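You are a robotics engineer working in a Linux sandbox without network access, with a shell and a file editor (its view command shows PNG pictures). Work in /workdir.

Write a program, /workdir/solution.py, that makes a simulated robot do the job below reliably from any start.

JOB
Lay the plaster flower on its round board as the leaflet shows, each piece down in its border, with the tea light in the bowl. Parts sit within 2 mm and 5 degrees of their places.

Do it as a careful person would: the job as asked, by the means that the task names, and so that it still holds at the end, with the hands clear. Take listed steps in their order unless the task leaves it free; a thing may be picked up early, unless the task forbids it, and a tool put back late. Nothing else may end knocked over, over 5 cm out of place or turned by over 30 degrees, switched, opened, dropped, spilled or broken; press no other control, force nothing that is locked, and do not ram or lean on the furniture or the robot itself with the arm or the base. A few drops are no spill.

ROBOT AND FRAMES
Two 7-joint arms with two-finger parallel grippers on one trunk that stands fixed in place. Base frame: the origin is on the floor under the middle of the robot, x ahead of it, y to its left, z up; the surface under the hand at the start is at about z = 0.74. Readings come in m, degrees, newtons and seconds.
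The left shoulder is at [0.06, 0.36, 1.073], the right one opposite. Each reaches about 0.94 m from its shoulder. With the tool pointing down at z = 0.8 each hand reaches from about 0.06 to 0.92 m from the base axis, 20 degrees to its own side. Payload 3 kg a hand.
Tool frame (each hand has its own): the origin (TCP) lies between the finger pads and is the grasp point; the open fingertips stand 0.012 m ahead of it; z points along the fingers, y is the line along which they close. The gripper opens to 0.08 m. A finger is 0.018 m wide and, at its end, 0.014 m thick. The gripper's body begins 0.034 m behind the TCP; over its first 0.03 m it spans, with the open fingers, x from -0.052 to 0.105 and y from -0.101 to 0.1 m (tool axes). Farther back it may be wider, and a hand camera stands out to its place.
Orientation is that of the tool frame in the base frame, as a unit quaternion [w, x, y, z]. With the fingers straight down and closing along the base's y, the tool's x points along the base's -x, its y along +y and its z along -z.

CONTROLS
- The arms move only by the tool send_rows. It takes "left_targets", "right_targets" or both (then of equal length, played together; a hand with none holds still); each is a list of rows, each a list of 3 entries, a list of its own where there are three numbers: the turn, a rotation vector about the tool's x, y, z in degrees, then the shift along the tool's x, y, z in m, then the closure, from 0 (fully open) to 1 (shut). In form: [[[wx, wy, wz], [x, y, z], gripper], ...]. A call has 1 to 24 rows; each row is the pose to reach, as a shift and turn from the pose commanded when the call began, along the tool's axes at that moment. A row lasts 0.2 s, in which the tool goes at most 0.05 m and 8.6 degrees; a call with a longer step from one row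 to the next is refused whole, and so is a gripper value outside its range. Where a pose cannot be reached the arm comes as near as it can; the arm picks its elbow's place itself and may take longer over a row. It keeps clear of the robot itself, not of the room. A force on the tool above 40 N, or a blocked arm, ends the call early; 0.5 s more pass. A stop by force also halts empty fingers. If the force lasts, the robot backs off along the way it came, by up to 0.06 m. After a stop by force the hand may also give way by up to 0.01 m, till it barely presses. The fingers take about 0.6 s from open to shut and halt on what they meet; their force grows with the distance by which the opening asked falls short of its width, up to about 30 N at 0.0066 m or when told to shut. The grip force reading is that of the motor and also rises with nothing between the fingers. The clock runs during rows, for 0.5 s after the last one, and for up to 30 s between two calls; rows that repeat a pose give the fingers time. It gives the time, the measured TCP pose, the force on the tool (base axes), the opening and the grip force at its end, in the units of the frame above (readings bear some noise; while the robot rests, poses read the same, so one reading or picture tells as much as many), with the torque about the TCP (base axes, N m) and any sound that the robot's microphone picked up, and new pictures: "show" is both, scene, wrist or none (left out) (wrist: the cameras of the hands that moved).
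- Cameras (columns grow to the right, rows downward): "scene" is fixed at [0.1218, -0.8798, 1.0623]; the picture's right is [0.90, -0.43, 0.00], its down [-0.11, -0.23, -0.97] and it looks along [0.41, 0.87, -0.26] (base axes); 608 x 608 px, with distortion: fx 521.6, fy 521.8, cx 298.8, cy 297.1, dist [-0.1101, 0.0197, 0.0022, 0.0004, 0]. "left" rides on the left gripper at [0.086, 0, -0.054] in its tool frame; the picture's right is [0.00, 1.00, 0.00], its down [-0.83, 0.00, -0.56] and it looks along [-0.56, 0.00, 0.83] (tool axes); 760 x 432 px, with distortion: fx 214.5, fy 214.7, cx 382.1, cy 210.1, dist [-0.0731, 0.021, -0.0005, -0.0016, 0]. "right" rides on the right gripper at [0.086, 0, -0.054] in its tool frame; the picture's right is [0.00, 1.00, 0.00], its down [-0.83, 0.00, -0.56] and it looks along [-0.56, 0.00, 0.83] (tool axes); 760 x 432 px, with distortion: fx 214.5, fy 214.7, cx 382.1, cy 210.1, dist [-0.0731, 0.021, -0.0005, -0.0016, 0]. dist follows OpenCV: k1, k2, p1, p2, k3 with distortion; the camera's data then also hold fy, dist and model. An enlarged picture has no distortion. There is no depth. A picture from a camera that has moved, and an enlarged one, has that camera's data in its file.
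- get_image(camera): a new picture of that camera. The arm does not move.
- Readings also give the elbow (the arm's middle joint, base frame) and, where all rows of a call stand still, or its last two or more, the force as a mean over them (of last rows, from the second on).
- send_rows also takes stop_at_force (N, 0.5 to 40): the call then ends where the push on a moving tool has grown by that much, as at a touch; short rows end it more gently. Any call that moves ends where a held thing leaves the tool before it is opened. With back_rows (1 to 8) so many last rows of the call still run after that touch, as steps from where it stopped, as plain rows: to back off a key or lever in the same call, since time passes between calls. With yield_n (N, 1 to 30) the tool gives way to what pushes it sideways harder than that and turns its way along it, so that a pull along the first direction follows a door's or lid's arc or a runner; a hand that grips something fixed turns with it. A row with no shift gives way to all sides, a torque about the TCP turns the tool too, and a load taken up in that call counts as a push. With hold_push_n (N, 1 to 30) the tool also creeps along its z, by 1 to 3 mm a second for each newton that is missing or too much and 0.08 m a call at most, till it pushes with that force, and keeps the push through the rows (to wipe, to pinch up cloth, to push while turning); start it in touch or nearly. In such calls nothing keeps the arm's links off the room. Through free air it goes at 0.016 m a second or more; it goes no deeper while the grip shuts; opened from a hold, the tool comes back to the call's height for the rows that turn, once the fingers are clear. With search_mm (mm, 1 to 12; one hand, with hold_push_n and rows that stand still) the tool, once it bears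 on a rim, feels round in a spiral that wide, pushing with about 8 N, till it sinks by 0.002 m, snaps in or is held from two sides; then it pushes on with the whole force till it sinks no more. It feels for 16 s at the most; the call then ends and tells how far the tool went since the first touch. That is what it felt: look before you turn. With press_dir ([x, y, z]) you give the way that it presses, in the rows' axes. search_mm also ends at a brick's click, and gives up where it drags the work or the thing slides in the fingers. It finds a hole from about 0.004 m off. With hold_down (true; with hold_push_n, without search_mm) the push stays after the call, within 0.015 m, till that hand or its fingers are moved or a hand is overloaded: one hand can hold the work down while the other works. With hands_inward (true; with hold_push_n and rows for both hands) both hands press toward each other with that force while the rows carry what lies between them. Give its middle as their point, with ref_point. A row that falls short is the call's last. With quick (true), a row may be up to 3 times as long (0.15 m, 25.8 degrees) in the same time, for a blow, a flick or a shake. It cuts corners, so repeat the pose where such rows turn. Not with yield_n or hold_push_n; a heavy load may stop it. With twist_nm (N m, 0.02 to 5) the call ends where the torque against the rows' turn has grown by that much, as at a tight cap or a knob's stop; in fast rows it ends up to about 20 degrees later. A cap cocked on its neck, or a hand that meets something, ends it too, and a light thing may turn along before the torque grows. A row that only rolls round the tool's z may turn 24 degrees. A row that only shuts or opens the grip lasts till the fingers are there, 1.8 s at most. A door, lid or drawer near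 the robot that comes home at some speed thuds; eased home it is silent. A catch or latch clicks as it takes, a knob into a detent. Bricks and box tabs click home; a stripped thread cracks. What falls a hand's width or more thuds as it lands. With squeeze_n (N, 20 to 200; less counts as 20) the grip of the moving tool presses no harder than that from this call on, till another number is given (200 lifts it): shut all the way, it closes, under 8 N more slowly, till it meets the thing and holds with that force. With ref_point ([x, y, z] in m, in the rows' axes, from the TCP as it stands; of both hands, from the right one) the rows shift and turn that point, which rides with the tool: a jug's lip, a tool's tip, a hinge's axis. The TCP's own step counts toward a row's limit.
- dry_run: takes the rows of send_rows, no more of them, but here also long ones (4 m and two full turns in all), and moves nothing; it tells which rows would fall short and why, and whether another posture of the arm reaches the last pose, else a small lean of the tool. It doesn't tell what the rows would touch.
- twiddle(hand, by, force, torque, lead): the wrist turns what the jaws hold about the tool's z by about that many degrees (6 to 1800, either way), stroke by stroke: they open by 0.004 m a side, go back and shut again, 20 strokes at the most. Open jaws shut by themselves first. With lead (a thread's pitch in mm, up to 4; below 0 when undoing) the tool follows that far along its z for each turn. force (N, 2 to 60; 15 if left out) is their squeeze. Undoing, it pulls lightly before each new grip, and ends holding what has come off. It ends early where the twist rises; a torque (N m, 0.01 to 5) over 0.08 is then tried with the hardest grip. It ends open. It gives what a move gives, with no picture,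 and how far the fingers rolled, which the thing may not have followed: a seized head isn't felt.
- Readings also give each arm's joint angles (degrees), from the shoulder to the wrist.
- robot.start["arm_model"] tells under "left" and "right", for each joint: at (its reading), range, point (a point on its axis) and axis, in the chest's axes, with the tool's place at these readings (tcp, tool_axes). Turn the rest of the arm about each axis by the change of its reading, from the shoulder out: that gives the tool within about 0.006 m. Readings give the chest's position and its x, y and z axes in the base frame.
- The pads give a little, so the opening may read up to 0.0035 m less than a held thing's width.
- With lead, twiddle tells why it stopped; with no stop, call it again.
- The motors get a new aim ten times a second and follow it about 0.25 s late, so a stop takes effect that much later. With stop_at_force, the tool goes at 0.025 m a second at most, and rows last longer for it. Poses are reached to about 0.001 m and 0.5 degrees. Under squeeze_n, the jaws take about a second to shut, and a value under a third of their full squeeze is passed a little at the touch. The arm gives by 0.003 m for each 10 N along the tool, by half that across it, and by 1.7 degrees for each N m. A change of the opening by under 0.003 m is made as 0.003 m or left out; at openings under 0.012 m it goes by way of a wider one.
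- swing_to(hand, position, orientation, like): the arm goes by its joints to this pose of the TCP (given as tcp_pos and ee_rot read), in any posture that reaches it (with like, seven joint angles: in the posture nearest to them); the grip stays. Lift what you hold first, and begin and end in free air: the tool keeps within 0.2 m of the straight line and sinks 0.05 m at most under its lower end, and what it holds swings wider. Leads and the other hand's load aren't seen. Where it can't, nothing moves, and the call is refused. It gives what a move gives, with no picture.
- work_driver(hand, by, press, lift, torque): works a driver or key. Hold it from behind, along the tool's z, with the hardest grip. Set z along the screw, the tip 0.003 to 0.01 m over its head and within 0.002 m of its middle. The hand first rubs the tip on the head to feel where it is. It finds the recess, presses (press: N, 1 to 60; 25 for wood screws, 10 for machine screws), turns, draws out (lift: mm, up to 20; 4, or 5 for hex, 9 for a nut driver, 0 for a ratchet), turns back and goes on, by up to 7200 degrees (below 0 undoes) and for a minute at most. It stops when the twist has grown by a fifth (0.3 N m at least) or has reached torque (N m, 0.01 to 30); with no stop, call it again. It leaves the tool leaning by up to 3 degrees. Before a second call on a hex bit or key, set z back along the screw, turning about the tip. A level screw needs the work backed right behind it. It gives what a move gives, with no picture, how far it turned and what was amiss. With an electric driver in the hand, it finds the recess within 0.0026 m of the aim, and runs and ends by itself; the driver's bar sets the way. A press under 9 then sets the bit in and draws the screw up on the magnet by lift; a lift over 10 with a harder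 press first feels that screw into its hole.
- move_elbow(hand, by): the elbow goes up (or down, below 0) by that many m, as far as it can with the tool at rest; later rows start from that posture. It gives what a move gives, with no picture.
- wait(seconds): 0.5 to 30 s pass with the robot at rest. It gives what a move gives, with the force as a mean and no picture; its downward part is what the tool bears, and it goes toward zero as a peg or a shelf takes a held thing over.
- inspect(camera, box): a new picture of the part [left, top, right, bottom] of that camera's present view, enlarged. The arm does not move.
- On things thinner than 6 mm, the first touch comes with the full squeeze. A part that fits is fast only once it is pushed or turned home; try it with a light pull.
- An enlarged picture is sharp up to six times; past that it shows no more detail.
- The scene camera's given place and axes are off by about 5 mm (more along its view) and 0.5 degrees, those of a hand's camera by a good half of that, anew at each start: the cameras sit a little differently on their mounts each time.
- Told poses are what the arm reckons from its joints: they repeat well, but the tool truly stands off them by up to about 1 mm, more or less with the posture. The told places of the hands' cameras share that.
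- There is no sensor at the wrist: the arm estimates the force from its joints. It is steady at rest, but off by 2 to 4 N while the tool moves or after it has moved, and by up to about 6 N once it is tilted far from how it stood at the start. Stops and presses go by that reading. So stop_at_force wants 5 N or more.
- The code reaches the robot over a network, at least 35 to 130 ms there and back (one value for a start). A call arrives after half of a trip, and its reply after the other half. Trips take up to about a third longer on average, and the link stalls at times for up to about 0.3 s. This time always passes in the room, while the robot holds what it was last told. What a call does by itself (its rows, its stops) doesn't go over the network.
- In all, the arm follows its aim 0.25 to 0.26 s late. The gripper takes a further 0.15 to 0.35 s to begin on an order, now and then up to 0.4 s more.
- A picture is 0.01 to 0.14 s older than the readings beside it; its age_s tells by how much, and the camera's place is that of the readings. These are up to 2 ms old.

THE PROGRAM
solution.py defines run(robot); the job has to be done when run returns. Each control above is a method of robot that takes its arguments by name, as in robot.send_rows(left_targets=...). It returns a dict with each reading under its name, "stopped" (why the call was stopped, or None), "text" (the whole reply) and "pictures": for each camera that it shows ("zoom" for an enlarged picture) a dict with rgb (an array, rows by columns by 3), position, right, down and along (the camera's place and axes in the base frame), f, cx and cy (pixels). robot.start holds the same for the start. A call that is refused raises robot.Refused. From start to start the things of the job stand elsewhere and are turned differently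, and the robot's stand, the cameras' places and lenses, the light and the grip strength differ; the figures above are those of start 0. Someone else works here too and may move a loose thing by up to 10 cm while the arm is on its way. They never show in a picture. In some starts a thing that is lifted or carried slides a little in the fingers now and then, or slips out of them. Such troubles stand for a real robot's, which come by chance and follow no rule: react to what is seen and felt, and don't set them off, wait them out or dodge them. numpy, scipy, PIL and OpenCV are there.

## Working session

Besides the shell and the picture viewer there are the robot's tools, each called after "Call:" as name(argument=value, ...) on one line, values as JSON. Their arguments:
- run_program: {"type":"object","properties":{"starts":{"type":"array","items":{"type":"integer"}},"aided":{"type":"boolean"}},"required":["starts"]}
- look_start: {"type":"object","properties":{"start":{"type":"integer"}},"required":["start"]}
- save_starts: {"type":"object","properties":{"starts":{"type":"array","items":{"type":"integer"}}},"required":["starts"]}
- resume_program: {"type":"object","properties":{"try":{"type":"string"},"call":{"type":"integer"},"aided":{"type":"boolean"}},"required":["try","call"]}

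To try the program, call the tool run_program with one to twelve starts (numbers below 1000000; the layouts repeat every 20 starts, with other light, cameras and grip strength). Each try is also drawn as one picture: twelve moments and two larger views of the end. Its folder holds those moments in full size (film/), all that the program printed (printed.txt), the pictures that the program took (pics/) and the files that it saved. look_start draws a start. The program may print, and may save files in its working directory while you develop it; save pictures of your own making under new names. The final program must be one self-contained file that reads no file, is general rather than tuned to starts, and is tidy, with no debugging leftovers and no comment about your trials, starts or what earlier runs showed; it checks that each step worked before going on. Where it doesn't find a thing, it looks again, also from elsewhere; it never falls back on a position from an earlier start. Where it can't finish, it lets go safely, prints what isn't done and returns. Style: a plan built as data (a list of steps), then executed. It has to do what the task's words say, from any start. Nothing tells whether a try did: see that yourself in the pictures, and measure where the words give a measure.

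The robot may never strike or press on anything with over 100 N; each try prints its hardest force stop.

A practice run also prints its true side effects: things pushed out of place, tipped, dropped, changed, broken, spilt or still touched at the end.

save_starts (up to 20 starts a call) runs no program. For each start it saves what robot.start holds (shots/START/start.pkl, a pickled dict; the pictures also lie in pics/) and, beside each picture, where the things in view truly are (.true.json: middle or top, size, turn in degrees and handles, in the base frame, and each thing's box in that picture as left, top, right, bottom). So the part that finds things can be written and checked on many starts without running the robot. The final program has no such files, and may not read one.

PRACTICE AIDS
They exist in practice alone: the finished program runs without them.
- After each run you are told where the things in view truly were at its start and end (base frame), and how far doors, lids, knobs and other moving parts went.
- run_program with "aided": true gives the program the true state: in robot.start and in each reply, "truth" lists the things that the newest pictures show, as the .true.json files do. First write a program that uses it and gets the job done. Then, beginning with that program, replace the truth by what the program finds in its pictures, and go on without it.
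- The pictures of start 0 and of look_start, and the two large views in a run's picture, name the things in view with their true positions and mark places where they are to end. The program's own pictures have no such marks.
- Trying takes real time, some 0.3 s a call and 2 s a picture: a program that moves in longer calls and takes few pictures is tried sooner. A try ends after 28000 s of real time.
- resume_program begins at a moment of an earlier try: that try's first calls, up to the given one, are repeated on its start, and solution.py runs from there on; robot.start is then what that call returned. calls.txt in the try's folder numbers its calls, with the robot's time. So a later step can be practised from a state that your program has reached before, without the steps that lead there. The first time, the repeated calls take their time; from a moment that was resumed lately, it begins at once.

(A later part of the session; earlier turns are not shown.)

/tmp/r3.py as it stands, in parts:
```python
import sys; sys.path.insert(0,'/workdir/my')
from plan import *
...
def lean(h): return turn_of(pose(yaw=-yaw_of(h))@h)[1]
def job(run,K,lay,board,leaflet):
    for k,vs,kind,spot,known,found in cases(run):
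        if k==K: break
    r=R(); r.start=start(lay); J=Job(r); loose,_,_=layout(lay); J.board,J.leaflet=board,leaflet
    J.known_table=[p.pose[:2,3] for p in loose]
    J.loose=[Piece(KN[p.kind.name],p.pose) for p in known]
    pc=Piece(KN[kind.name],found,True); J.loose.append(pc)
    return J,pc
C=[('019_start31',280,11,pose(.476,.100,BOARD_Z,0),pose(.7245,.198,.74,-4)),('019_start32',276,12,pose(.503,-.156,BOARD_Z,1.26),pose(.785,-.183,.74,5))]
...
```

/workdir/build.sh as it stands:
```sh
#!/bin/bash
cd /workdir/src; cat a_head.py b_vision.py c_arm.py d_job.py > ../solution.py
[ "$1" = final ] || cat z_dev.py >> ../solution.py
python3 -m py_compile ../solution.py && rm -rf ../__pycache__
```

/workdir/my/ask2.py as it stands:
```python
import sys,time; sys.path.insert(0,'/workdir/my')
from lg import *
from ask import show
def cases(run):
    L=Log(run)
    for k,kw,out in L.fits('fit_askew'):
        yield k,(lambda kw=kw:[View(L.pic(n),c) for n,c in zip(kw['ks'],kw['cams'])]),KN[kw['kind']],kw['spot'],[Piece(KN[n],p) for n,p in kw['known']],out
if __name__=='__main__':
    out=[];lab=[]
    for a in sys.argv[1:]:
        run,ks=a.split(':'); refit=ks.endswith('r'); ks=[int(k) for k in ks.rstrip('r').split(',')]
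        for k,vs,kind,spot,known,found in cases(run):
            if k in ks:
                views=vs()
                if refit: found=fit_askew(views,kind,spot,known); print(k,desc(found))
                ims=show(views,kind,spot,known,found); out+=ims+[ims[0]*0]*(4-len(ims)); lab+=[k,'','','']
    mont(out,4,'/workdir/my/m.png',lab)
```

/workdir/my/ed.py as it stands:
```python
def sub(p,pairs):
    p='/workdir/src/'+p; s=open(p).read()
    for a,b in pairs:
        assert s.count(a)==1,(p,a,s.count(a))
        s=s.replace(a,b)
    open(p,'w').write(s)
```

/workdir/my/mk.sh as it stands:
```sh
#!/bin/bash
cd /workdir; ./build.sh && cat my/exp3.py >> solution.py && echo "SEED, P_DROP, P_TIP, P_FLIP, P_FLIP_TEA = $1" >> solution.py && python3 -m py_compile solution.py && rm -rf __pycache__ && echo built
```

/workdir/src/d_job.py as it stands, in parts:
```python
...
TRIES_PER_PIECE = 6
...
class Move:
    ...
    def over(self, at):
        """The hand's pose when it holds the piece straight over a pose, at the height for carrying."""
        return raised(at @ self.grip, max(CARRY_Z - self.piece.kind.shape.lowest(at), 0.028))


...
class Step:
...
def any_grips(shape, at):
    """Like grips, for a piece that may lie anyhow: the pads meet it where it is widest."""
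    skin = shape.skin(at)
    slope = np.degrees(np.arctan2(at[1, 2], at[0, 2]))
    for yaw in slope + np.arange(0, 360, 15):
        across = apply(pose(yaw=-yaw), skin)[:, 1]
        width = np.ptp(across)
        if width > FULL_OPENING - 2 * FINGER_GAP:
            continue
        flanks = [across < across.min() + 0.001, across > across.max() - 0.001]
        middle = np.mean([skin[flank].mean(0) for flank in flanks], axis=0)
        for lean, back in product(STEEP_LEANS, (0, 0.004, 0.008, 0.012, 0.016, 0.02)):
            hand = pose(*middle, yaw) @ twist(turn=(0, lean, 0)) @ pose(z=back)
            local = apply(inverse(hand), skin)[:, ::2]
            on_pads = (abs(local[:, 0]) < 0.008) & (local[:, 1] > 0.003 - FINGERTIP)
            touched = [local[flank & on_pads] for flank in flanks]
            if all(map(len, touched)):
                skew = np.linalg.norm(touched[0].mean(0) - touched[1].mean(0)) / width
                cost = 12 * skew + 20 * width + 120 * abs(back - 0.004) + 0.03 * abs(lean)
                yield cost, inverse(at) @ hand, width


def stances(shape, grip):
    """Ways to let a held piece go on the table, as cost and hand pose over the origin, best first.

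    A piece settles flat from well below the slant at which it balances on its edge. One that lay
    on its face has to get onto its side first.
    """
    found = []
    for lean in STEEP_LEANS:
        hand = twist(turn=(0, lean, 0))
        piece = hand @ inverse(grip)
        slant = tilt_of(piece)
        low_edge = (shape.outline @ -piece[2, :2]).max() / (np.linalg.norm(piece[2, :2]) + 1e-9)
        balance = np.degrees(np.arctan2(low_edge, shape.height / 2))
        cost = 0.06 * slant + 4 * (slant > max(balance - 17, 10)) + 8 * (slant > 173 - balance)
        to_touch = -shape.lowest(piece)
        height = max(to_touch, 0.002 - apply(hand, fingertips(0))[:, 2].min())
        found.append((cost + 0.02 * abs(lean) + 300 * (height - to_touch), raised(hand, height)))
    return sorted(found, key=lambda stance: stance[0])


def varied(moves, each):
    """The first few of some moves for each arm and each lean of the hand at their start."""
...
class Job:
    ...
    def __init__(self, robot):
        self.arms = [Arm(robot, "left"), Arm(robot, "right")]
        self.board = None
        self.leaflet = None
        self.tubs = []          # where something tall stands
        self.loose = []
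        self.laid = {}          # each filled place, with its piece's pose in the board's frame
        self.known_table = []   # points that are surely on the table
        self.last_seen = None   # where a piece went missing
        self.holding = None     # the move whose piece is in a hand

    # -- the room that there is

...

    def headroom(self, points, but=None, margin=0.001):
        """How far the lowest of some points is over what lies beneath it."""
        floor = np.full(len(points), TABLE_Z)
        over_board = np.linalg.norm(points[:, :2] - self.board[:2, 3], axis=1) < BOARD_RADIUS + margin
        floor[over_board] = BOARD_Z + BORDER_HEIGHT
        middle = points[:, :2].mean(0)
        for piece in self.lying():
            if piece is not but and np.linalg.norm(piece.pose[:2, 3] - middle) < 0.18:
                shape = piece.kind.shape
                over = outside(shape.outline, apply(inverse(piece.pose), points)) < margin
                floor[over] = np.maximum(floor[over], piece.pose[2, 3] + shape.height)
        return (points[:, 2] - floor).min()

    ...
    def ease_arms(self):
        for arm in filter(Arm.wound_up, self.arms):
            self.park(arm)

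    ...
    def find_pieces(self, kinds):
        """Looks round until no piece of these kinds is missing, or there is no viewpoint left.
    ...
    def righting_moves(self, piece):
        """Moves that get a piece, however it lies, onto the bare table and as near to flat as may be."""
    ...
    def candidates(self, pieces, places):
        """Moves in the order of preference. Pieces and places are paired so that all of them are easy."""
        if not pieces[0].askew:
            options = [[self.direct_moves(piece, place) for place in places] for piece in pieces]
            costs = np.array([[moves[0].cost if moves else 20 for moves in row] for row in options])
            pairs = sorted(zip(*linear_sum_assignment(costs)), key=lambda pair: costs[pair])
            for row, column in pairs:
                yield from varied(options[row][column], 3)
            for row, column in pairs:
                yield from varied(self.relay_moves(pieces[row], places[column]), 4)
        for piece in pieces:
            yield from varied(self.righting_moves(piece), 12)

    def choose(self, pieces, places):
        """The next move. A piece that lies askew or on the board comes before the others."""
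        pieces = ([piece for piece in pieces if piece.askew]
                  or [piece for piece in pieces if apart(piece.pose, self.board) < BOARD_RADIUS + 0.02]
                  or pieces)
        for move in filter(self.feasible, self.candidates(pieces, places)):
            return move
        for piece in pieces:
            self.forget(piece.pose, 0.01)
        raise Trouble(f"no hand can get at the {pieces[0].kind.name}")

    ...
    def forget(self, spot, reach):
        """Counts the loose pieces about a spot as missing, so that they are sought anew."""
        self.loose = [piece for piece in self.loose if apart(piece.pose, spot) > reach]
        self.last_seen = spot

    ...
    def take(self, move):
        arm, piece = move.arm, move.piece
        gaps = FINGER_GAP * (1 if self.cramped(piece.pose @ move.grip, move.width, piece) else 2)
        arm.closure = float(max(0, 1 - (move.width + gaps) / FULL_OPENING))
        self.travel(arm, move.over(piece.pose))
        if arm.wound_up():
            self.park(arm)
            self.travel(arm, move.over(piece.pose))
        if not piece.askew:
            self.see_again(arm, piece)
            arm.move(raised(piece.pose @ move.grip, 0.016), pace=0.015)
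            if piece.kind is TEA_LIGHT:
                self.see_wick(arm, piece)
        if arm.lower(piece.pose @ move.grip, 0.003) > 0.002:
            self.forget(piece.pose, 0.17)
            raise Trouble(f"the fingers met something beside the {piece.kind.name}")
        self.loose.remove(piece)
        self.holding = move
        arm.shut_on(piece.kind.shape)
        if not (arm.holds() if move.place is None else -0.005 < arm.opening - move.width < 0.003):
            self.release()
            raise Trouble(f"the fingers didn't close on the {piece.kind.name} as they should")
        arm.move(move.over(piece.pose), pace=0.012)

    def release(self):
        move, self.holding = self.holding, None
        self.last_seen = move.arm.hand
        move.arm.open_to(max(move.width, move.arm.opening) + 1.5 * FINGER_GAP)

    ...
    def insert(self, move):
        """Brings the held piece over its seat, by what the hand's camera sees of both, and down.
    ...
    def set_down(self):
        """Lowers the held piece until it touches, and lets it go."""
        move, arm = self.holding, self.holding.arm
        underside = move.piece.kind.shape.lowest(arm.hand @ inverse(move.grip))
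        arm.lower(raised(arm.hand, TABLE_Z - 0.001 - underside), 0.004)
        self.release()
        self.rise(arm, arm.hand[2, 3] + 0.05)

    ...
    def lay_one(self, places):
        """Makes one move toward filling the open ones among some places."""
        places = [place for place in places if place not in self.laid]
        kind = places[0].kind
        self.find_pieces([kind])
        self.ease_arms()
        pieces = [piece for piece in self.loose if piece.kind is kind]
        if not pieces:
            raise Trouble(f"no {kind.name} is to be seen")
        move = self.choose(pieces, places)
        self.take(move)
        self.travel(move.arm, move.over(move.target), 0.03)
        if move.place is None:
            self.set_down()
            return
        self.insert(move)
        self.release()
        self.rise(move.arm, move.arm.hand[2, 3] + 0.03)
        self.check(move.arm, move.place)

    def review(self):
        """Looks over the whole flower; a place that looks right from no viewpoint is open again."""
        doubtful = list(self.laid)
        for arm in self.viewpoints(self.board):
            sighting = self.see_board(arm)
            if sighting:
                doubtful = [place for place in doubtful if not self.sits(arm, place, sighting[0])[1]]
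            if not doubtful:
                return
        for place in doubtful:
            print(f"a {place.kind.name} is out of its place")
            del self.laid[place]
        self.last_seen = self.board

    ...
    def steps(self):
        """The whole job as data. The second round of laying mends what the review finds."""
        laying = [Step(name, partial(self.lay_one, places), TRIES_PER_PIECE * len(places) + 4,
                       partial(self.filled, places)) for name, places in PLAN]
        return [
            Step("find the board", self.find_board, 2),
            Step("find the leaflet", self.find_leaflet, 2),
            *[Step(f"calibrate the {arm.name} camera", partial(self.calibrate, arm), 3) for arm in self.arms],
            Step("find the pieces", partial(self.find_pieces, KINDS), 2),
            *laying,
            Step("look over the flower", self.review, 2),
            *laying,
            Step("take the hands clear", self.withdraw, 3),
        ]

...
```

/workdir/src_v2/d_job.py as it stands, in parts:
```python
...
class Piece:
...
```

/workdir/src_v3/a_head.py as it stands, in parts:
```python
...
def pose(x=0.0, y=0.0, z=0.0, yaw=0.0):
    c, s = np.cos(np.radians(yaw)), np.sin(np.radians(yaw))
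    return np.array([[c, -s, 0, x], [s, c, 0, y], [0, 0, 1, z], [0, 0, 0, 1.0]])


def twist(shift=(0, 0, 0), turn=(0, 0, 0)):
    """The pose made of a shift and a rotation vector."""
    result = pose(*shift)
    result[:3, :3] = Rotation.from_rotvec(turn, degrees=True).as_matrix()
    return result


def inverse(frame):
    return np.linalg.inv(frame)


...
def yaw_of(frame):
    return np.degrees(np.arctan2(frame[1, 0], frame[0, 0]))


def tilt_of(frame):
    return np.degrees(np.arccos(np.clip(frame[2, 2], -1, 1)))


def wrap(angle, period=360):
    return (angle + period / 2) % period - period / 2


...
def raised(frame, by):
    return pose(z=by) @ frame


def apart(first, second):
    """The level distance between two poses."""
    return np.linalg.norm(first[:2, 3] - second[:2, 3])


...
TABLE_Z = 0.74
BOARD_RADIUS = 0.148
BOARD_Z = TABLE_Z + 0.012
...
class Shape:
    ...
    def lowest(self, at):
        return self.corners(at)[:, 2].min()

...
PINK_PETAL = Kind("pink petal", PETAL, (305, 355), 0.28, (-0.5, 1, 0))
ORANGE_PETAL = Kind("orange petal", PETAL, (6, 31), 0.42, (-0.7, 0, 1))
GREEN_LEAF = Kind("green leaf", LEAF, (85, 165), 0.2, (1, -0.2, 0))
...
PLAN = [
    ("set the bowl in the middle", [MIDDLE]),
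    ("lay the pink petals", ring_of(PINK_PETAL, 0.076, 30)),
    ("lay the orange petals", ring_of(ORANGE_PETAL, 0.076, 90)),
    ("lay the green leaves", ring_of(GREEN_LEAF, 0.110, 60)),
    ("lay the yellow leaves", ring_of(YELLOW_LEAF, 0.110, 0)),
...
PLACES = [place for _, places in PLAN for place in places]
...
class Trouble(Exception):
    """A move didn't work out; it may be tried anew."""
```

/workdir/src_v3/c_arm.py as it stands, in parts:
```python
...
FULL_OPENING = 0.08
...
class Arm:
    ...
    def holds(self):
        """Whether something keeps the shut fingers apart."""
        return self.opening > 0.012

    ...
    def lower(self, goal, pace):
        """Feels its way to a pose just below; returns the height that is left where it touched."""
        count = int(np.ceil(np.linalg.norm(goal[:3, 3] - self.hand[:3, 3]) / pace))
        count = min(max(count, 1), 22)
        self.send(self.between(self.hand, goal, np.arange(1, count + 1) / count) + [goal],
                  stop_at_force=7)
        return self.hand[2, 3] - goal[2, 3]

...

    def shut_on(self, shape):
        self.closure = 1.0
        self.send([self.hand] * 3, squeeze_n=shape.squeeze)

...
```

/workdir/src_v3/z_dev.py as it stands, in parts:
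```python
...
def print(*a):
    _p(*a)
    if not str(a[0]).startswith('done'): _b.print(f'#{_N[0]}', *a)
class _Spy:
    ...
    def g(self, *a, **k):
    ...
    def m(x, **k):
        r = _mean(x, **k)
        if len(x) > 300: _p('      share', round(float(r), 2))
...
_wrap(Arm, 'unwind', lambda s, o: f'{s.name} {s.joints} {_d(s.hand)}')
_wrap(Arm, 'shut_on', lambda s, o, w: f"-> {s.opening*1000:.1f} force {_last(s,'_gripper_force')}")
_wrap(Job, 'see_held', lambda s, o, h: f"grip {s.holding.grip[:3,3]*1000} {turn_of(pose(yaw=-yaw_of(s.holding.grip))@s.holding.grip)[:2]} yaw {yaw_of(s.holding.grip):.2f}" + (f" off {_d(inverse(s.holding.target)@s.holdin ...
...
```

```bash
cd /workdir; cat > /tmp/e2.py <<'E'
import sys; sys.path.insert(0,'/workdir/my')
from ed import sub
sub('c_arm.py',[
("""    def shut_on(self, shape):
        self.closure = 1.0
""","""    def shut_on(self, shape, down_to=0.0):
        self.closure = float(1 - down_to / FULL_OPENING)
"""),
])
sub('d_job.py',[
("""    A piece settles flat from well below the slant at which it balances on its edge. One that lay
    on its face has to get onto its side first.
""","""    A piece settles flat from well below the slant at which it balances on its edge. One that lay
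    on its face has to get onto its side first, best with its length level.
"""),
("""        to_touch = -shape.lowest(piece)
""","""        cost += 3.5 * abs(piece[2, 0]) * (bool(shape.period) and slant > 60)
        to_touch = -shape.lowest(piece)
"""),
("""        self.holding = None     # the move whose piece is in a hand
""","""        self.holding = None     # the move whose piece is in a hand
        self.jostled = False    # whether a piece was taken off the board since the last review
"""),
("""    def headroom(self, points""","""    def on_board(self, piece):
        return apart(piece.pose, self.board) < BOARD_RADIUS + 0.02

    def headroom(self, points"""),
("""        if not pieces[0].askew:
            options""","""        if all(piece.kind is places[0].kind and not piece.askew for piece in pieces):
            options"""),
('''    def choose(self, pieces, places):
        """The next move. A piece that lies askew or on the board comes before the others."""
        pieces = ([piece for piece in pieces if piece.askew]
                  or [piece for piece in pieces if apart(piece.pose, self.board) < BOARD_RADIUS + 0.02]
                  or pieces)
        for move in filter(self.feasible, self.candidates(pieces, places)):
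            return move
        for piece in pieces:
''','''    def clearing_move(self, wedged):
        """A move that takes a laid piece out again so that the fingers get at another, or None."""
        for place, at in list(self.laid.items()):
            neighbour = Piece(place.kind, self.board @ at)
            if apart(neighbour.pose, wedged.pose) > 0.09:
                continue
            del self.laid[place]
            if self.righting_moves(wedged):
                self.loose.append(neighbour)
                for move in filter(self.feasible, varied(self.righting_moves(neighbour), 12)):
                    print(f"the {place.kind.name} has to make way for the {wedged.kind.name}")
                    return move
                self.loose.remove(neighbour)
            self.laid[place] = at
        return None

    def choose(self, places):
        """The next move toward filling some places of one kind.

        What lies loose on the board comes first, then a piece that lies askew.
        """
        own = [piece for piece in self.loose if piece.kind is places[0].kind]
        pieces = list(filter(self.on_board, self.loose)) or [piece for piece in own if piece.askew] or own
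        if not pieces:
            raise Trouble(f"no {places[0].kind.name} is to be seen")
        for move in filter(self.feasible, self.candidates(pieces, places)):
            return move
        for move in filter(None, map(self.clearing_move, pieces)):
            return move
        for piece in pieces:
'''),
("""        self.holding = move
        arm.shut_on(piece.kind.shape)
        if not (arm.holds() if move.place is None else -0.005 < arm.opening - move.width < 0.003):
            self.release()
            raise Trouble(f"the fingers didn't close on the {piece.kind.name} as they should")
        arm.move(move.over(piece.pose), pace=0.012)
""","""        if self.on_board(piece):
            self.forget(self.board, BOARD_RADIUS + 0.02)
            self.jostled = True
        self.holding = move
        # A piece that may spin out of the grip is tried first, lest the fingers sweep on.
        for down_to in (max(move.width - 0.011, 0), 0) if move.place is None else (0,):
            arm.shut_on(piece.kind.shape, down_to)
            if not -0.006 < arm.opening - move.width < 0.003:
                self.release()
                raise Trouble(f"the fingers didn't close on the {piece.kind.name} as they should")
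        arm.move(move.over(piece.pose), pace=0.012)
"""),
('''        """Makes one move toward filling the open ones among some places."""
        places = [place for place in places if place not in self.laid]
        kind = places[0].kind
        self.find_pieces([kind])
        self.ease_arms()
        pieces = [piece for piece in self.loose if piece.kind is kind]
        if not pieces:
            raise Trouble(f"no {kind.name} is to be seen")
        move = self.choose(pieces, places)
''','''        """Makes one move toward filling the first open ones among some places."""
        places = [place for place in places if place not in self.laid]
        self.find_pieces({place.kind for place in places})
        if self.jostled and not any(map(self.on_board, self.loose)):
            self.review()
            return
        self.ease_arms()
        move = self.choose([place for place in places if place.kind is places[0].kind])
'''),
("""        doubtful = list(self.laid)
""","""        doubtful, self.jostled = list(self.laid), False
"""),
('''        """The whole job as data. The second round of laying mends what the review finds."""
        laying = [Step(name, partial(self.lay_one, places), TRIES_PER_PIECE * len(places) + 4,
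                       partial(self.filled, places)) for name, places in PLAN]
''','''        """The whole job as data. The second round of laying mends what the review finds."""
        laying, so_far = [], []
        for name, places in PLAN:
            so_far = so_far + places
            laying.append(Step(name, partial(self.lay_one, so_far), TRIES_PER_PIECE * len(places) + 10,
                               partial(self.filled, so_far)))
'''),
])
sub('z_dev.py',[("lambda s, o, w: f\"-> {s.opening","lambda s, o, *w: f\"-> {s.opening")])
E
python3 /tmp/e2.py; cat > /tmp/r5.py <<'E'
import sys; sys.path.insert(0,'/tmp')
from r3 import *
def desc2(pc,m):
    h=m.piece.pose@m.grip; g=m.target@m.grip
    return f'{m.piece.kind.name} {m.arm.name} cost {m.cost:.1f} w {m.width*1000:.0f} relyaw {wrap(yaw_of(h)-yaw_of(m.piece.pose)):.0f} lean {lean(h):.0f}->{lean(g):.0f} z {h[2,3]*1000:.0f}->{g[2,3]*1000:.0f} slant {tilt_of(m.target):.0f} slope {np.degrees(np.arcsin(m.target[2,0])):.0f}'
for c in C:
    J,pc=job(*c)
    for a in J.arms: a.hand=a.rest; a.can_follow=lambda g:True
    J.make_room_for=lambda a:None
    for p in list(J.loose):
        for pl in PLACES:
            if pl.kind is p.kind and p is not pc and np.linalg.norm((J.board@pl.seat)[:3,3]-p.pose[:3,3])<0.005: J.loose.remove(p); J.laid[pl]=inverse(J.board)@p.pose
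    t=time.time(); print(len(J.laid),'laid')
    try: m=J.choose([p for p in PLACES if p.kind is ORANGE_PETAL]); print(desc2(pc,m),f'{time.time()-t:.1f}s'); J.loose.remove(m.piece); m=J.choose([p for p in PLACES if p not in J.laid][:1]); print(desc2(pc,m))
    except Trouble as e: print(e)
for K in (229,277,399):
    J,pc=job('019_start29',K,9,pose(.431,-.108,BOARD_Z,4),pose(.67,-.247,.74,7))
    print(K,'slope',np.degrees(np.arcsin(pc.pose[2,0])).round(),desc2(pc,J.righting_moves(pc)[0]))
J.loose.remove(pc)
for kind,slopes in((PINK_PETAL,(22,9.3,-9.3,-22)),(GREEN_LEAF,(14,-14))):
  for sl in slopes:
    for roll in (90,-90):
        at=pose(.45,-.36,0,30)@twist(turn=(0,-sl,0))@twist(turn=(roll,0,0)); at=raised(at,TABLE_Z-kind.shape.lowest(at))
        pc=Piece(kind,at,True); J.loose.append(pc); print(sl,roll,round(at[2,3]*1000,1),desc2(pc,J.righting_moves(pc)[0])); J.loose.remove(pc)
E
python3 /tmp/r5.py
```

```text
4 laid
the lamp bowl has to make way for the orange petal
lamp bowl left cost 2.5 w 54 relyaw -90 lean 0->0 z 771->759 slant 0 slope 0 3.9s
orange petal left cost 3.9 w 64 relyaw 98 lean 0->-12 z 773->761 slant 7 slope -7
4 laid
the lamp bowl has to make way for the orange petal
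lamp bowl right cost 2.6 w 54 relyaw 29 lean 0->0 z 771->759 slant 0 slope 0 3.4s
orange petal right cost 3.8 w 64 relyaw 93 lean 12->-0 z 773->761 slant 8 slope 7
229 slope -5.0 orange petal right cost 10.4 w 18 relyaw -180 lean 0->0 z 763->763 slant 90 slope -5
277 slope 22.0 orange petal right cost 9.0 w 62 relyaw 105 lean -12->37 z 755->761 slant 43 slope 25
399 slope 9.0 orange petal right cost 6.3 w 65 relyaw 75 lean 0->48 z 760->763 slant 44 slope -5
22 90 758.9 pink petal right cost 8.9 w 62 relyaw 75 lean -12->37 z 756->759 slant 43 slope 4
22 -90 758.9 pink petal right cost 9.3 w 62 relyaw 75 lean 25->-25 z 756->761 slant 42 slope 25
9.3 90 758.3 pink petal right cost 6.3 w 65 relyaw 105 lean -12->48 z 764->763 slant 33 slope 18
9.3 -90 758.3 pink petal right cost 6.7 w 65 relyaw 105 lean 25->-25 z 760->763 slant 42 slope -5
-9.3 90 759.2 pink petal right cost 6.0 w 65 relyaw 75 lean -12->48 z 765->764 slant 33 slope -18
-9.3 -90 759.2 pink petal right cost 6.5 w 65 relyaw -75 lean -12->37 z 769->769 slant 43 slope -17
-22 90 760.4 pink petal right cost 7.8 w 60 relyaw 90 lean -12->48 z 767->762 slant 30 slope -11
-22 -90 760.4 pink petal right cost 8.2 w 60 relyaw 90 lean 25->-25 z 767->766 slant 40 slope -14
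14 90 754.1 green leaf right cost 7.1 w 49 relyaw 105 lean -12->37 z 758->761 slant 43 slope 20
14 -90 754.1 green leaf right cost 7.2 w 46 relyaw 90 lean 25->-25 z 758->760 slant 40 slope 9
-14 90 754.1 green leaf right cost 7.1 w 49 relyaw 75 lean -12->37 z 758->761 slant 43 slope -20
-14 -90 754.1 green leaf right cost 7.2 w 46 relyaw 90 lean 25->-25 z 758->760 slant 40 slope -9
```

```bash
cd /workdir; sed -i 's/    kind = places\[0\].kind/    kind = places[-1].kind/' my/exp3.py; my/mk.sh "1, 0.8, 0, 0, 0"
```

```text
built
```

Call:
run_program(starts=[29,31,32])

```text
start 29: the program ran to its end; ended at 1037 s after 675 calls; force stops 1, the hardest at 40 N; side effects: none; picture: runs/021_start29/film.png
truly, at the start (base frame, m): flower board middle [0.431, -0.108, 0.749], turned -86.0 degrees; pink plaster petal middle [0.296, 0.106, 0.749], turned 5.0 degrees; orange plaster petal middle [0.479, -0.336, 0.749], turned -175.0 degrees; pink plaster petal middle [0.259, 0.203, 0.749], turned -67.0 degrees; orange plaster petal middle [0.223, 0.017, 0.749], turned -90.0 degrees; pink plaster petal middle [0.422, 0.111, 0.749], turned 121.0 degrees; orange plaster petal middle [0.421, -0.489, 0.749], turned 81.0 degrees; green plaster leaf middle [0.281, -0.346, 0.749], turned 30.0 degrees; yellow plaster leaf middle [0.417, 0.243, 0.749], turned -19.0 degrees; green plaster leaf middle [0.316, -0.546, 0.749], turned -55.0 degrees; yellow plaster leaf middle [0.339, 0.223, 0.749], turned 121.0 degrees; green plaster leaf middle [0.525, -0.475, 0.749], turned 111.0 degrees; yellow plaster leaf middle [0.581, 0.304, 0.749], turned -110.0 degrees; lamp bowl middle [0.505, 0.172, 0.751], turned -176.0 degrees; tea light middle [0.362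, -0.33, 0.749], turned -70.0 degrees; leaflet middle [0.767, -0.235, 0.873], turned -83.0 degrees
truly, at the end (base frame, m): flower board middle [0.431, -0.108, 0.749], turned -86.0 degrees; pink plaster petal middle [0.489, -0.068, 0.761], turned 34.0 degrees; orange plaster petal middle [0.373, -0.148, 0.761], turned -146.0 degrees; pink plaster petal middle [0.437, -0.179, 0.761], turned -87.0 degrees; orange plaster petal middle [0.495, -0.139, 0.761], turned -26.0 degrees; pink plaster petal middle [0.368, -0.077, 0.761], turned 154.0 degrees; orange plaster petal middle [0.426, -0.038, 0.761], turned 94.0 degrees; green plaster leaf middle [0.479, -0.009, 0.761], turned 64.0 degrees; yellow plaster leaf middle [0.369, -0.017, 0.761], turned -56.0 degrees; green plaster leaf middle [0.321, -0.117, 0.761], turned 4.0 degrees; yellow plaster leaf middle [0.384, -0.207, 0.761], turned 64.0 degrees; green plaster leaf middle [0.494, -0.199, 0.761], turned 124.0 degrees; yellow plaster leaf middle [0.54, -0.1, 0.761], turned -176.0 degrees; lamp bowl middle [0.431, -0.108, 0.763], turned 170.0 degrees; tea light middle [0.431, -0.109, 0.775], turned -10.0 degrees
#68 trouble: the lamp bowl isn't where it was
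#81 DROP lamp bowl at r=107
#82 trouble: forced drop
#122 DROP pink petal at r=87
#123 trouble: forced drop
#142 one pink petal lies askew
#234 DROP orange petal at r=81
#235 trouble: forced drop
#338 DROP green leaf at r=99
#339 trouble: forced drop
#359 one green leaf lies askew
#454 DROP yellow leaf at r=127
#455 trouble: forced drop
#473 one yellow leaf lies askew
#498 one yellow leaf lies askew
#597 DROP tea light at r=123
#598 trouble: forced drop
#675 the flower is laid

start 31: the program ran to its end; ended at 776 s after 513 calls; force stops 0; side effects: none; picture: runs/021_start31/film.png
truly, at the start (base frame, m): flower board middle [0.475, 0.1, 0.749], turned -90.0 degrees; pink plaster petal middle [0.443, 0.356, 0.749], turned -58.0 degrees; orange plaster petal middle [0.687, -0.097, 0.749], turned -148.0 degrees; pink plaster petal middle [0.584, 0.375, 0.749], turned 154.0 degrees; orange plaster petal middle [0.382, -0.122, 0.749], turned 94.0 degrees; pink plaster petal middle [0.587, 0.305, 0.749], turned 175.0 degrees; orange plaster petal middle [0.433, -0.343, 0.749], turned -38.0 degrees; green plaster leaf middle [0.458, -0.147, 0.749], turned 174.0 degrees; yellow plaster leaf middle [0.373, 0.314, 0.749], turned 76.0 degrees; green plaster leaf middle [0.374, -0.241, 0.749], turned 109.0 degrees; yellow plaster leaf middle [0.575, 0.497, 0.749], turned 72.0 degrees; green plaster leaf middle [0.679, -0.215, 0.749], turned -157.0 degrees; yellow plaster leaf middle [0.663, 0.383, 0.749], turned -85.0 degrees; lamp bowl middle [0.547, 0.579, 0.751], turned -121.0 degrees; tea light middle [0.601, -0.112, 0.749], turned -11.0 degrees; leaflet middle [0.816, 0.19, 0.873], turned -94.0 degrees
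truly, at the end (base frame, m): flower board middle [0.475, 0.1, 0.749], turned -90.0 degrees; pink plaster petal middle [0.475, 0.029, 0.761], turned -90.0 degrees; orange plaster petal middle [0.413, 0.064, 0.761], turned -150.0 degrees; pink plaster petal middle [0.537, 0.135, 0.761], turned 30.0 degrees; orange plaster petal middle [0.476, 0.171, 0.761], turned 90.0 degrees; pink plaster petal middle [0.414, 0.135, 0.761], turned 150.0 degrees; orange plaster petal middle [0.537, 0.065, 0.761], turned -30.0 degrees; green plaster leaf middle [0.365, 0.1, 0.761], turned -180.0 degrees; yellow plaster leaf middle [0.411, 0.1, 0.767], turned 25.0 degrees; green plaster leaf middle [0.53, 0.005, 0.761], turned 120.0 degrees; yellow plaster leaf middle [0.575, 0.497, 0.749], turned 72.0 degrees; green plaster leaf middle [0.53, 0.195, 0.761], turned -120.0 degrees; yellow plaster leaf middle [0.663, 0.383, 0.749], turned -85.0 degrees; lamp bowl middle [0.475, 0.099, 0.763], turned -158.0 degrees; tea light middle [0.601, -0.112, 0.749], turned -11.0 degrees
#55 trouble: the lamp bowl isn't where it was
#67 DROP lamp bowl at r=107
#68 trouble: forced drop
#104 DROP pink petal at r=31
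#105 trouble: forced drop
#123 one pink petal lies askew
#207 DROP orange petal at r=27
#208 trouble: forced drop
#226 one orange petal lies askew
#313 DROP green leaf at r=122
#314 trouble: forced drop
#402 DROP yellow leaf at r=43
#403 trouble: forced drop
#421 one yellow leaf lies askew
#421 trouble: no hand can get at the yellow leaf
#436 one yellow leaf lies askew
#436 trouble: no hand can get at the yellow leaf
#451 one yellow leaf lies askew
#451 trouble: no hand can get at the yellow leaf
#466 one yellow leaf lies askew
#466 trouble: no hand can get at the yellow leaf
#481 one yellow leaf lies askew
#481 trouble: no hand can get at the yellow leaf
#496 one yellow leaf lies askew
#496 trouble: no hand can get at the yellow leaf
#511 one yellow leaf lies askew
#511 trouble: no hand can get at the yellow leaf
#513 not done: lay the yellow leaves; put the tea light in the bowl

start 32: the program ran to its end; ended at 999 s after 646 calls; force stops 0; side effects: none; picture: runs/021_start32/film.png
truly, at the start (base frame, m): flower board middle [0.503, -0.156, 0.749], turned -89.0 degrees; pink plaster petal middle [0.481, 0.238, 0.749], turned 166.0 degrees; orange plaster petal middle [0.576, -0.373, 0.749], turned -145.0 degrees; pink plaster petal middle [0.61, 0.108, 0.749], turned -179.0 degrees; orange plaster petal middle [0.356, -0.372, 0.749], turned -11.0 degrees; pink plaster petal middle [0.518, 0.083, 0.749], turned -142.0 degrees; orange plaster petal middle [0.721, -0.467, 0.749], turned -83.0 degrees; green plaster leaf middle [0.474, -0.382, 0.749], turned 179.0 degrees; yellow plaster leaf middle [0.587, 0.263, 0.749], turned -76.0 degrees; green plaster leaf middle [0.713, -0.342, 0.749], turned -38.0 degrees; yellow plaster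 leaf middle [0.587, 0.18, 0.749], turned 18.0 degrees; green plaster leaf middle [0.626, -0.463, 0.749], turned 145.0 degrees; yellow plaster leaf middle [0.716, 0.118, 0.749], turned 79.0 degrees; lamp bowl middle [0.395, 0.09, 0.751], turned 16.0 degrees; tea light middle [0.466, -0.46, 0.749], turned 157.0 degrees; leaflet middle [0.875, -0.168, 0.873], turned -84.0 degrees
truly, at the end (base frame, m): flower board middle [0.503, -0.156, 0.749], turned -89.0 degrees; pink plaster petal middle [0.564, -0.12, 0.761], turned 31.0 degrees; orange plaster petal middle [0.502, -0.086, 0.761], turned 91.0 degrees; pink plaster petal middle [0.441, -0.122, 0.761], turned 151.0 degrees; orange plaster petal middle [0.565, -0.19, 0.761], turned -29.0 degrees; pink plaster petal middle [0.506, -0.227, 0.761], turned -89.0 degrees; orange plaster petal middle [0.442, -0.193, 0.761], turned -149.0 degrees; green plaster leaf middle [0.556, -0.06, 0.761], turned -119.0 degrees; yellow plaster leaf middle [0.446, -0.062, 0.761], turned -59.0 degrees; green plaster leaf middle [0.394, -0.159, 0.761], turned 1.0 degrees; yellow plaster leaf middle [0.613, -0.154, 0.761], turned 1.0 degrees; green plaster leaf middle [0.56, -0.251, 0.761], turned 121.0 degrees; yellow plaster leaf middle [0.451, -0.252, 0.761], turned 61.0 degrees; lamp bowl middle [0.503, -0.156, 0.763], turned -8.0 degrees; tea light middle [0.502, -0.157, 0.775], turned -178.0 degrees
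#66 DROP lamp bowl at r=107
#67 trouble: forced drop
#104 DROP pink petal at r=85
#105 trouble: forced drop
#140 trouble: the pink petal isn't where it was
#195 DROP orange petal at r=75
#196 trouble: forced drop
#298 DROP green leaf at r=93
#299 trouble: forced drop
#317 one green leaf lies askew
#408 DROP yellow leaf at r=122
#409 trouble: forced drop
#428 one yellow leaf lies askew
#455 one yellow leaf lies askew
#492 one yellow leaf lies askew
#517 one yellow leaf lies askew
#602 DROP tea light at r=125
#603 trouble: forced drop
#646 the flower is laid
```

```bash
cd /workdir; grep -n -B6 -A4 "STOPPED.*\(40\|above\|exceed\)" runs/021_start29/dev.txt | cut -c1-240 | head -24; grep "ASKEW\|find_leaflet" runs/021_start31/dev.txt | sed -n '1p;4,5p' | cut -c1-200; python3 my/ask2.py 021_start31:421
```

```text
329-   #473 ASKEW yellow leaf 4 spot [403.   16.5] [390.68  15.36 766.25] yaw -40.35 tilt 89.65
330-one yellow leaf lies askew
331-   #474 t=737.1 choose: left yellow leaf cost 10.93 RELAY from [390.68  15.36 766.25] yaw -40.35 tilt 89.65 to [378.3   91.55 754.49] yaw -34.13 tilt 89.66 w 18.3 hand [396.53  22.26 774.31] yaw -40.27 tilt 0.00 -> [384.76  98.11 762.37
332-   #476 t=751.7 lower: left -0.11 mm force [-0.1, 0.5, 0.1] joints [2.2, 31.5, 36.0, 136.7, -48.1, 24.2, 39.1]
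333-   #477 t=753.2 shut_on: -> 17.4 force 33.0
334-   #478 t=754.4 shut_on: -> 17.4 force 33.2
335:   #481 t=761.5 STOPPED stopped in row 13 (left hand): the force on the tool passed its limit at 40 N (the readings are from after the stop); the commanded pose is now the measured one
336-   #481 t=761.5 lower: left 1.14 mm force [1.5, 0.2, -0.1] joints [-7.4, 30.6, 39.3, 140.8, -38.0, 33.0, 30.9]
337-   #482 t=763.0 open_to: 27.3 -> 27.4 force 0.1
338-   #486 t=767.6 look_for: yellow leaf None
339-   #486 t=767.6 scan: left 3 loose, tubs [[0.83, 0.36], [0.89, 0.52], [0.84, 0.38]]
   #11 t=15.7 find_leaflet: [724.37 197.67 740.  ] yaw -4.00 tilt 0.00
   #421 ASKEW yellow leaf 4 spot [418.  93.] [415.83  91.79 765.62] yaw 24.47 tilt 82.73
   #436 ASKEW yellow leaf 4 spot [418.   91.5] [415.81  91.99 765.55] yaw 24.61 tilt 82.75
```

View /workdir/my/m.png

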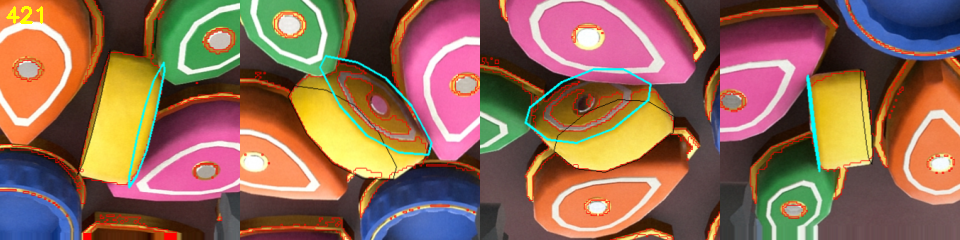

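```bash
cd /workdir; cat > /tmp/e3.py <<'E'
import sys; sys.path.insert(0,'/workdir/my')
from ed import sub
sub('d_job.py',[
('''    """Like grips, for a piece that may lie anyhow: the pads meet it where it is widest."""''',
 '''    """Like grips, for a piece that may lie anyhow.

    The pads meet it where it is widest or, as a last resort, where it is a little narrower.
    """'''),
("""    for yaw in slope + np.arange(0, 360, 15):
""","""    for (slack, risk), yaw in product(((0.001, 0), (0.003, 7)), slope + np.arange(0, 360, 15)):
"""),
("""        flanks = [across < across.min() + 0.001, across > across.max() - 0.001]
""","""        flanks = [across < across.min() + slack, across > across.max() - slack]
"""),
("""                cost = 12 * skew + 20 * width""","""                cost = risk + 12 * skew + 20 * width"""),
("""        arm.lower(raised(arm.hand, TABLE_Z - 0.001 - underside), 0.004)
""","""        touching = raised(arm.hand, TABLE_Z - 0.001 - underside)
        if arm.lower(raised(touching, 0.005), 0.004) < 0.002:
            arm.lower(touching, 0.0012)
"""),
])
E
python3 /tmp/e3.py; cat > /tmp/r6.py <<'E'
import sys; sys.path.insert(0,'/tmp')
from r3 import *
def desc2(m):
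    h=m.piece.pose@m.grip; g=m.target@m.grip
    return f'{m.piece.kind.name} {m.arm.name} cost {m.cost:.1f} w {m.width*1000:.0f} relyaw {wrap(yaw_of(h)-yaw_of(m.piece.pose)):.0f} lean {lean(h):.0f}->{lean(g):.0f} z {h[2,3]*1000:.0f}->{g[2,3]*1000:.0f} slant {tilt_of(m.target):.0f} slope {np.degrees(np.arcsin(m.target[2,0])):.0f}'
for c in C+[('021_start31',421)+C[0][2:]]:
    J,pc=job(*c)
    for a in J.arms: a.hand=a.rest; a.can_follow=lambda g:True
    J.make_room_for=lambda a:None
    for p in list(J.loose):
        for pl in PLACES:
            if pl.kind is p.kind and p is not pc and np.linalg.norm((J.board@pl.seat)[:3,3]-p.pose[:3,3])<0.005: J.loose.remove(p); J.laid[pl]=inverse(J.board)@p.pose
    t=time.time(); print(len(J.laid),'laid')
    try: m=J.choose([p for p in PLACES if p.kind is pc.kind]); print(desc2(m),f'{time.time()-t:.1f}s')
    except Trouble as e: print(e)
E
python3 /tmp/r6.py
```

```text
4 laid
the lamp bowl has to make way for the orange petal
lamp bowl left cost 2.5 w 54 relyaw -90 lean 0->0 z 771->759 slant 0 slope 0 8.2s
4 laid
the lamp bowl has to make way for the orange petal
lamp bowl right cost 2.6 w 54 relyaw 29 lean 0->0 z 771->759 slant 0 slope 0 9.3s
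10 laid
the orange petal has to make way for the yellow leaf
orange petal right cost 13.6 w 38 relyaw -180 lean -25->-25 z 779->767 slant 0 slope -0 9.6s
```

```bash
cd /workdir; sed -i 's/((0.001, 0), (0.003, 7))/((0.001, 0), (0.004, 7))/' src/d_job.py; python3 /tmp/r6.py; python3 /tmp/r5.py | tail -15
```

```text
4 laid
the lamp bowl has to make way for the orange petal
lamp bowl left cost 2.5 w 54 relyaw -90 lean 0->0 z 771->759 slant 0 slope 0 8.2s
4 laid
orange petal right cost 15.4 w 43 relyaw 153 lean -25->-12 z 784->779 slant 27 slope 20 1.4s
10 laid
yellow leaf left cost 20.7 w 22 relyaw -178 lean -0->-12 z 787->775 slant 83 slope 1 1.6s
229 slope -5.0 orange petal right cost 10.4 w 18 relyaw -180 lean 0->0 z 763->763 slant 90 slope -5
277 slope 22.0 orange petal right cost 9.0 w 62 relyaw 105 lean -12->37 z 755->761 slant 43 slope 25
399 slope 9.0 orange petal right cost 6.3 w 65 relyaw 75 lean 0->48 z 760->763 slant 44 slope -5
22 90 758.9 pink petal right cost 8.9 w 62 relyaw 75 lean -12->37 z 756->759 slant 43 slope 4
22 -90 758.9 pink petal right cost 9.3 w 62 relyaw 75 lean 25->-25 z 756->761 slant 42 slope 25
9.3 90 758.3 pink petal right cost 6.3 w 65 relyaw 105 lean -12->48 z 764->763 slant 33 slope 18
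9.3 -90 758.3 pink petal right cost 6.7 w 65 relyaw 105 lean 25->-25 z 760->763 slant 42 slope -5
-9.3 90 759.2 pink petal right cost 6.0 w 65 relyaw 75 lean -12->48 z 765->764 slant 33 slope -18
-9.3 -90 759.2 pink petal right cost 6.5 w 65 relyaw -75 lean -12->37 z 769->769 slant 43 slope -17
-22 90 760.4 pink petal right cost 7.8 w 60 relyaw 90 lean -12->48 z 767->762 slant 30 slope -11
-22 -90 760.4 pink petal right cost 8.2 w 60 relyaw 90 lean 25->-25 z 767->766 slant 40 slope -14
14 90 754.1 green leaf right cost 7.1 w 49 relyaw 105 lean -12->37 z 758->761 slant 43 slope 20
14 -90 754.1 green leaf right cost 7.2 w 46 relyaw 90 lean 25->-25 z 758->760 slant 40 slope 9
-14 90 754.1 green leaf right cost 7.1 w 49 relyaw 75 lean -12->37 z 758->761 slant 43 slope -20
-14 -90 754.1 green leaf right cost 7.2 w 46 relyaw 90 lean 25->-25 z 758->760 slant 40 slope -9
```

```bash
cd /workdir; my/mk.sh "2, 0.9, 0, 0, 0"
```

```text
built
```

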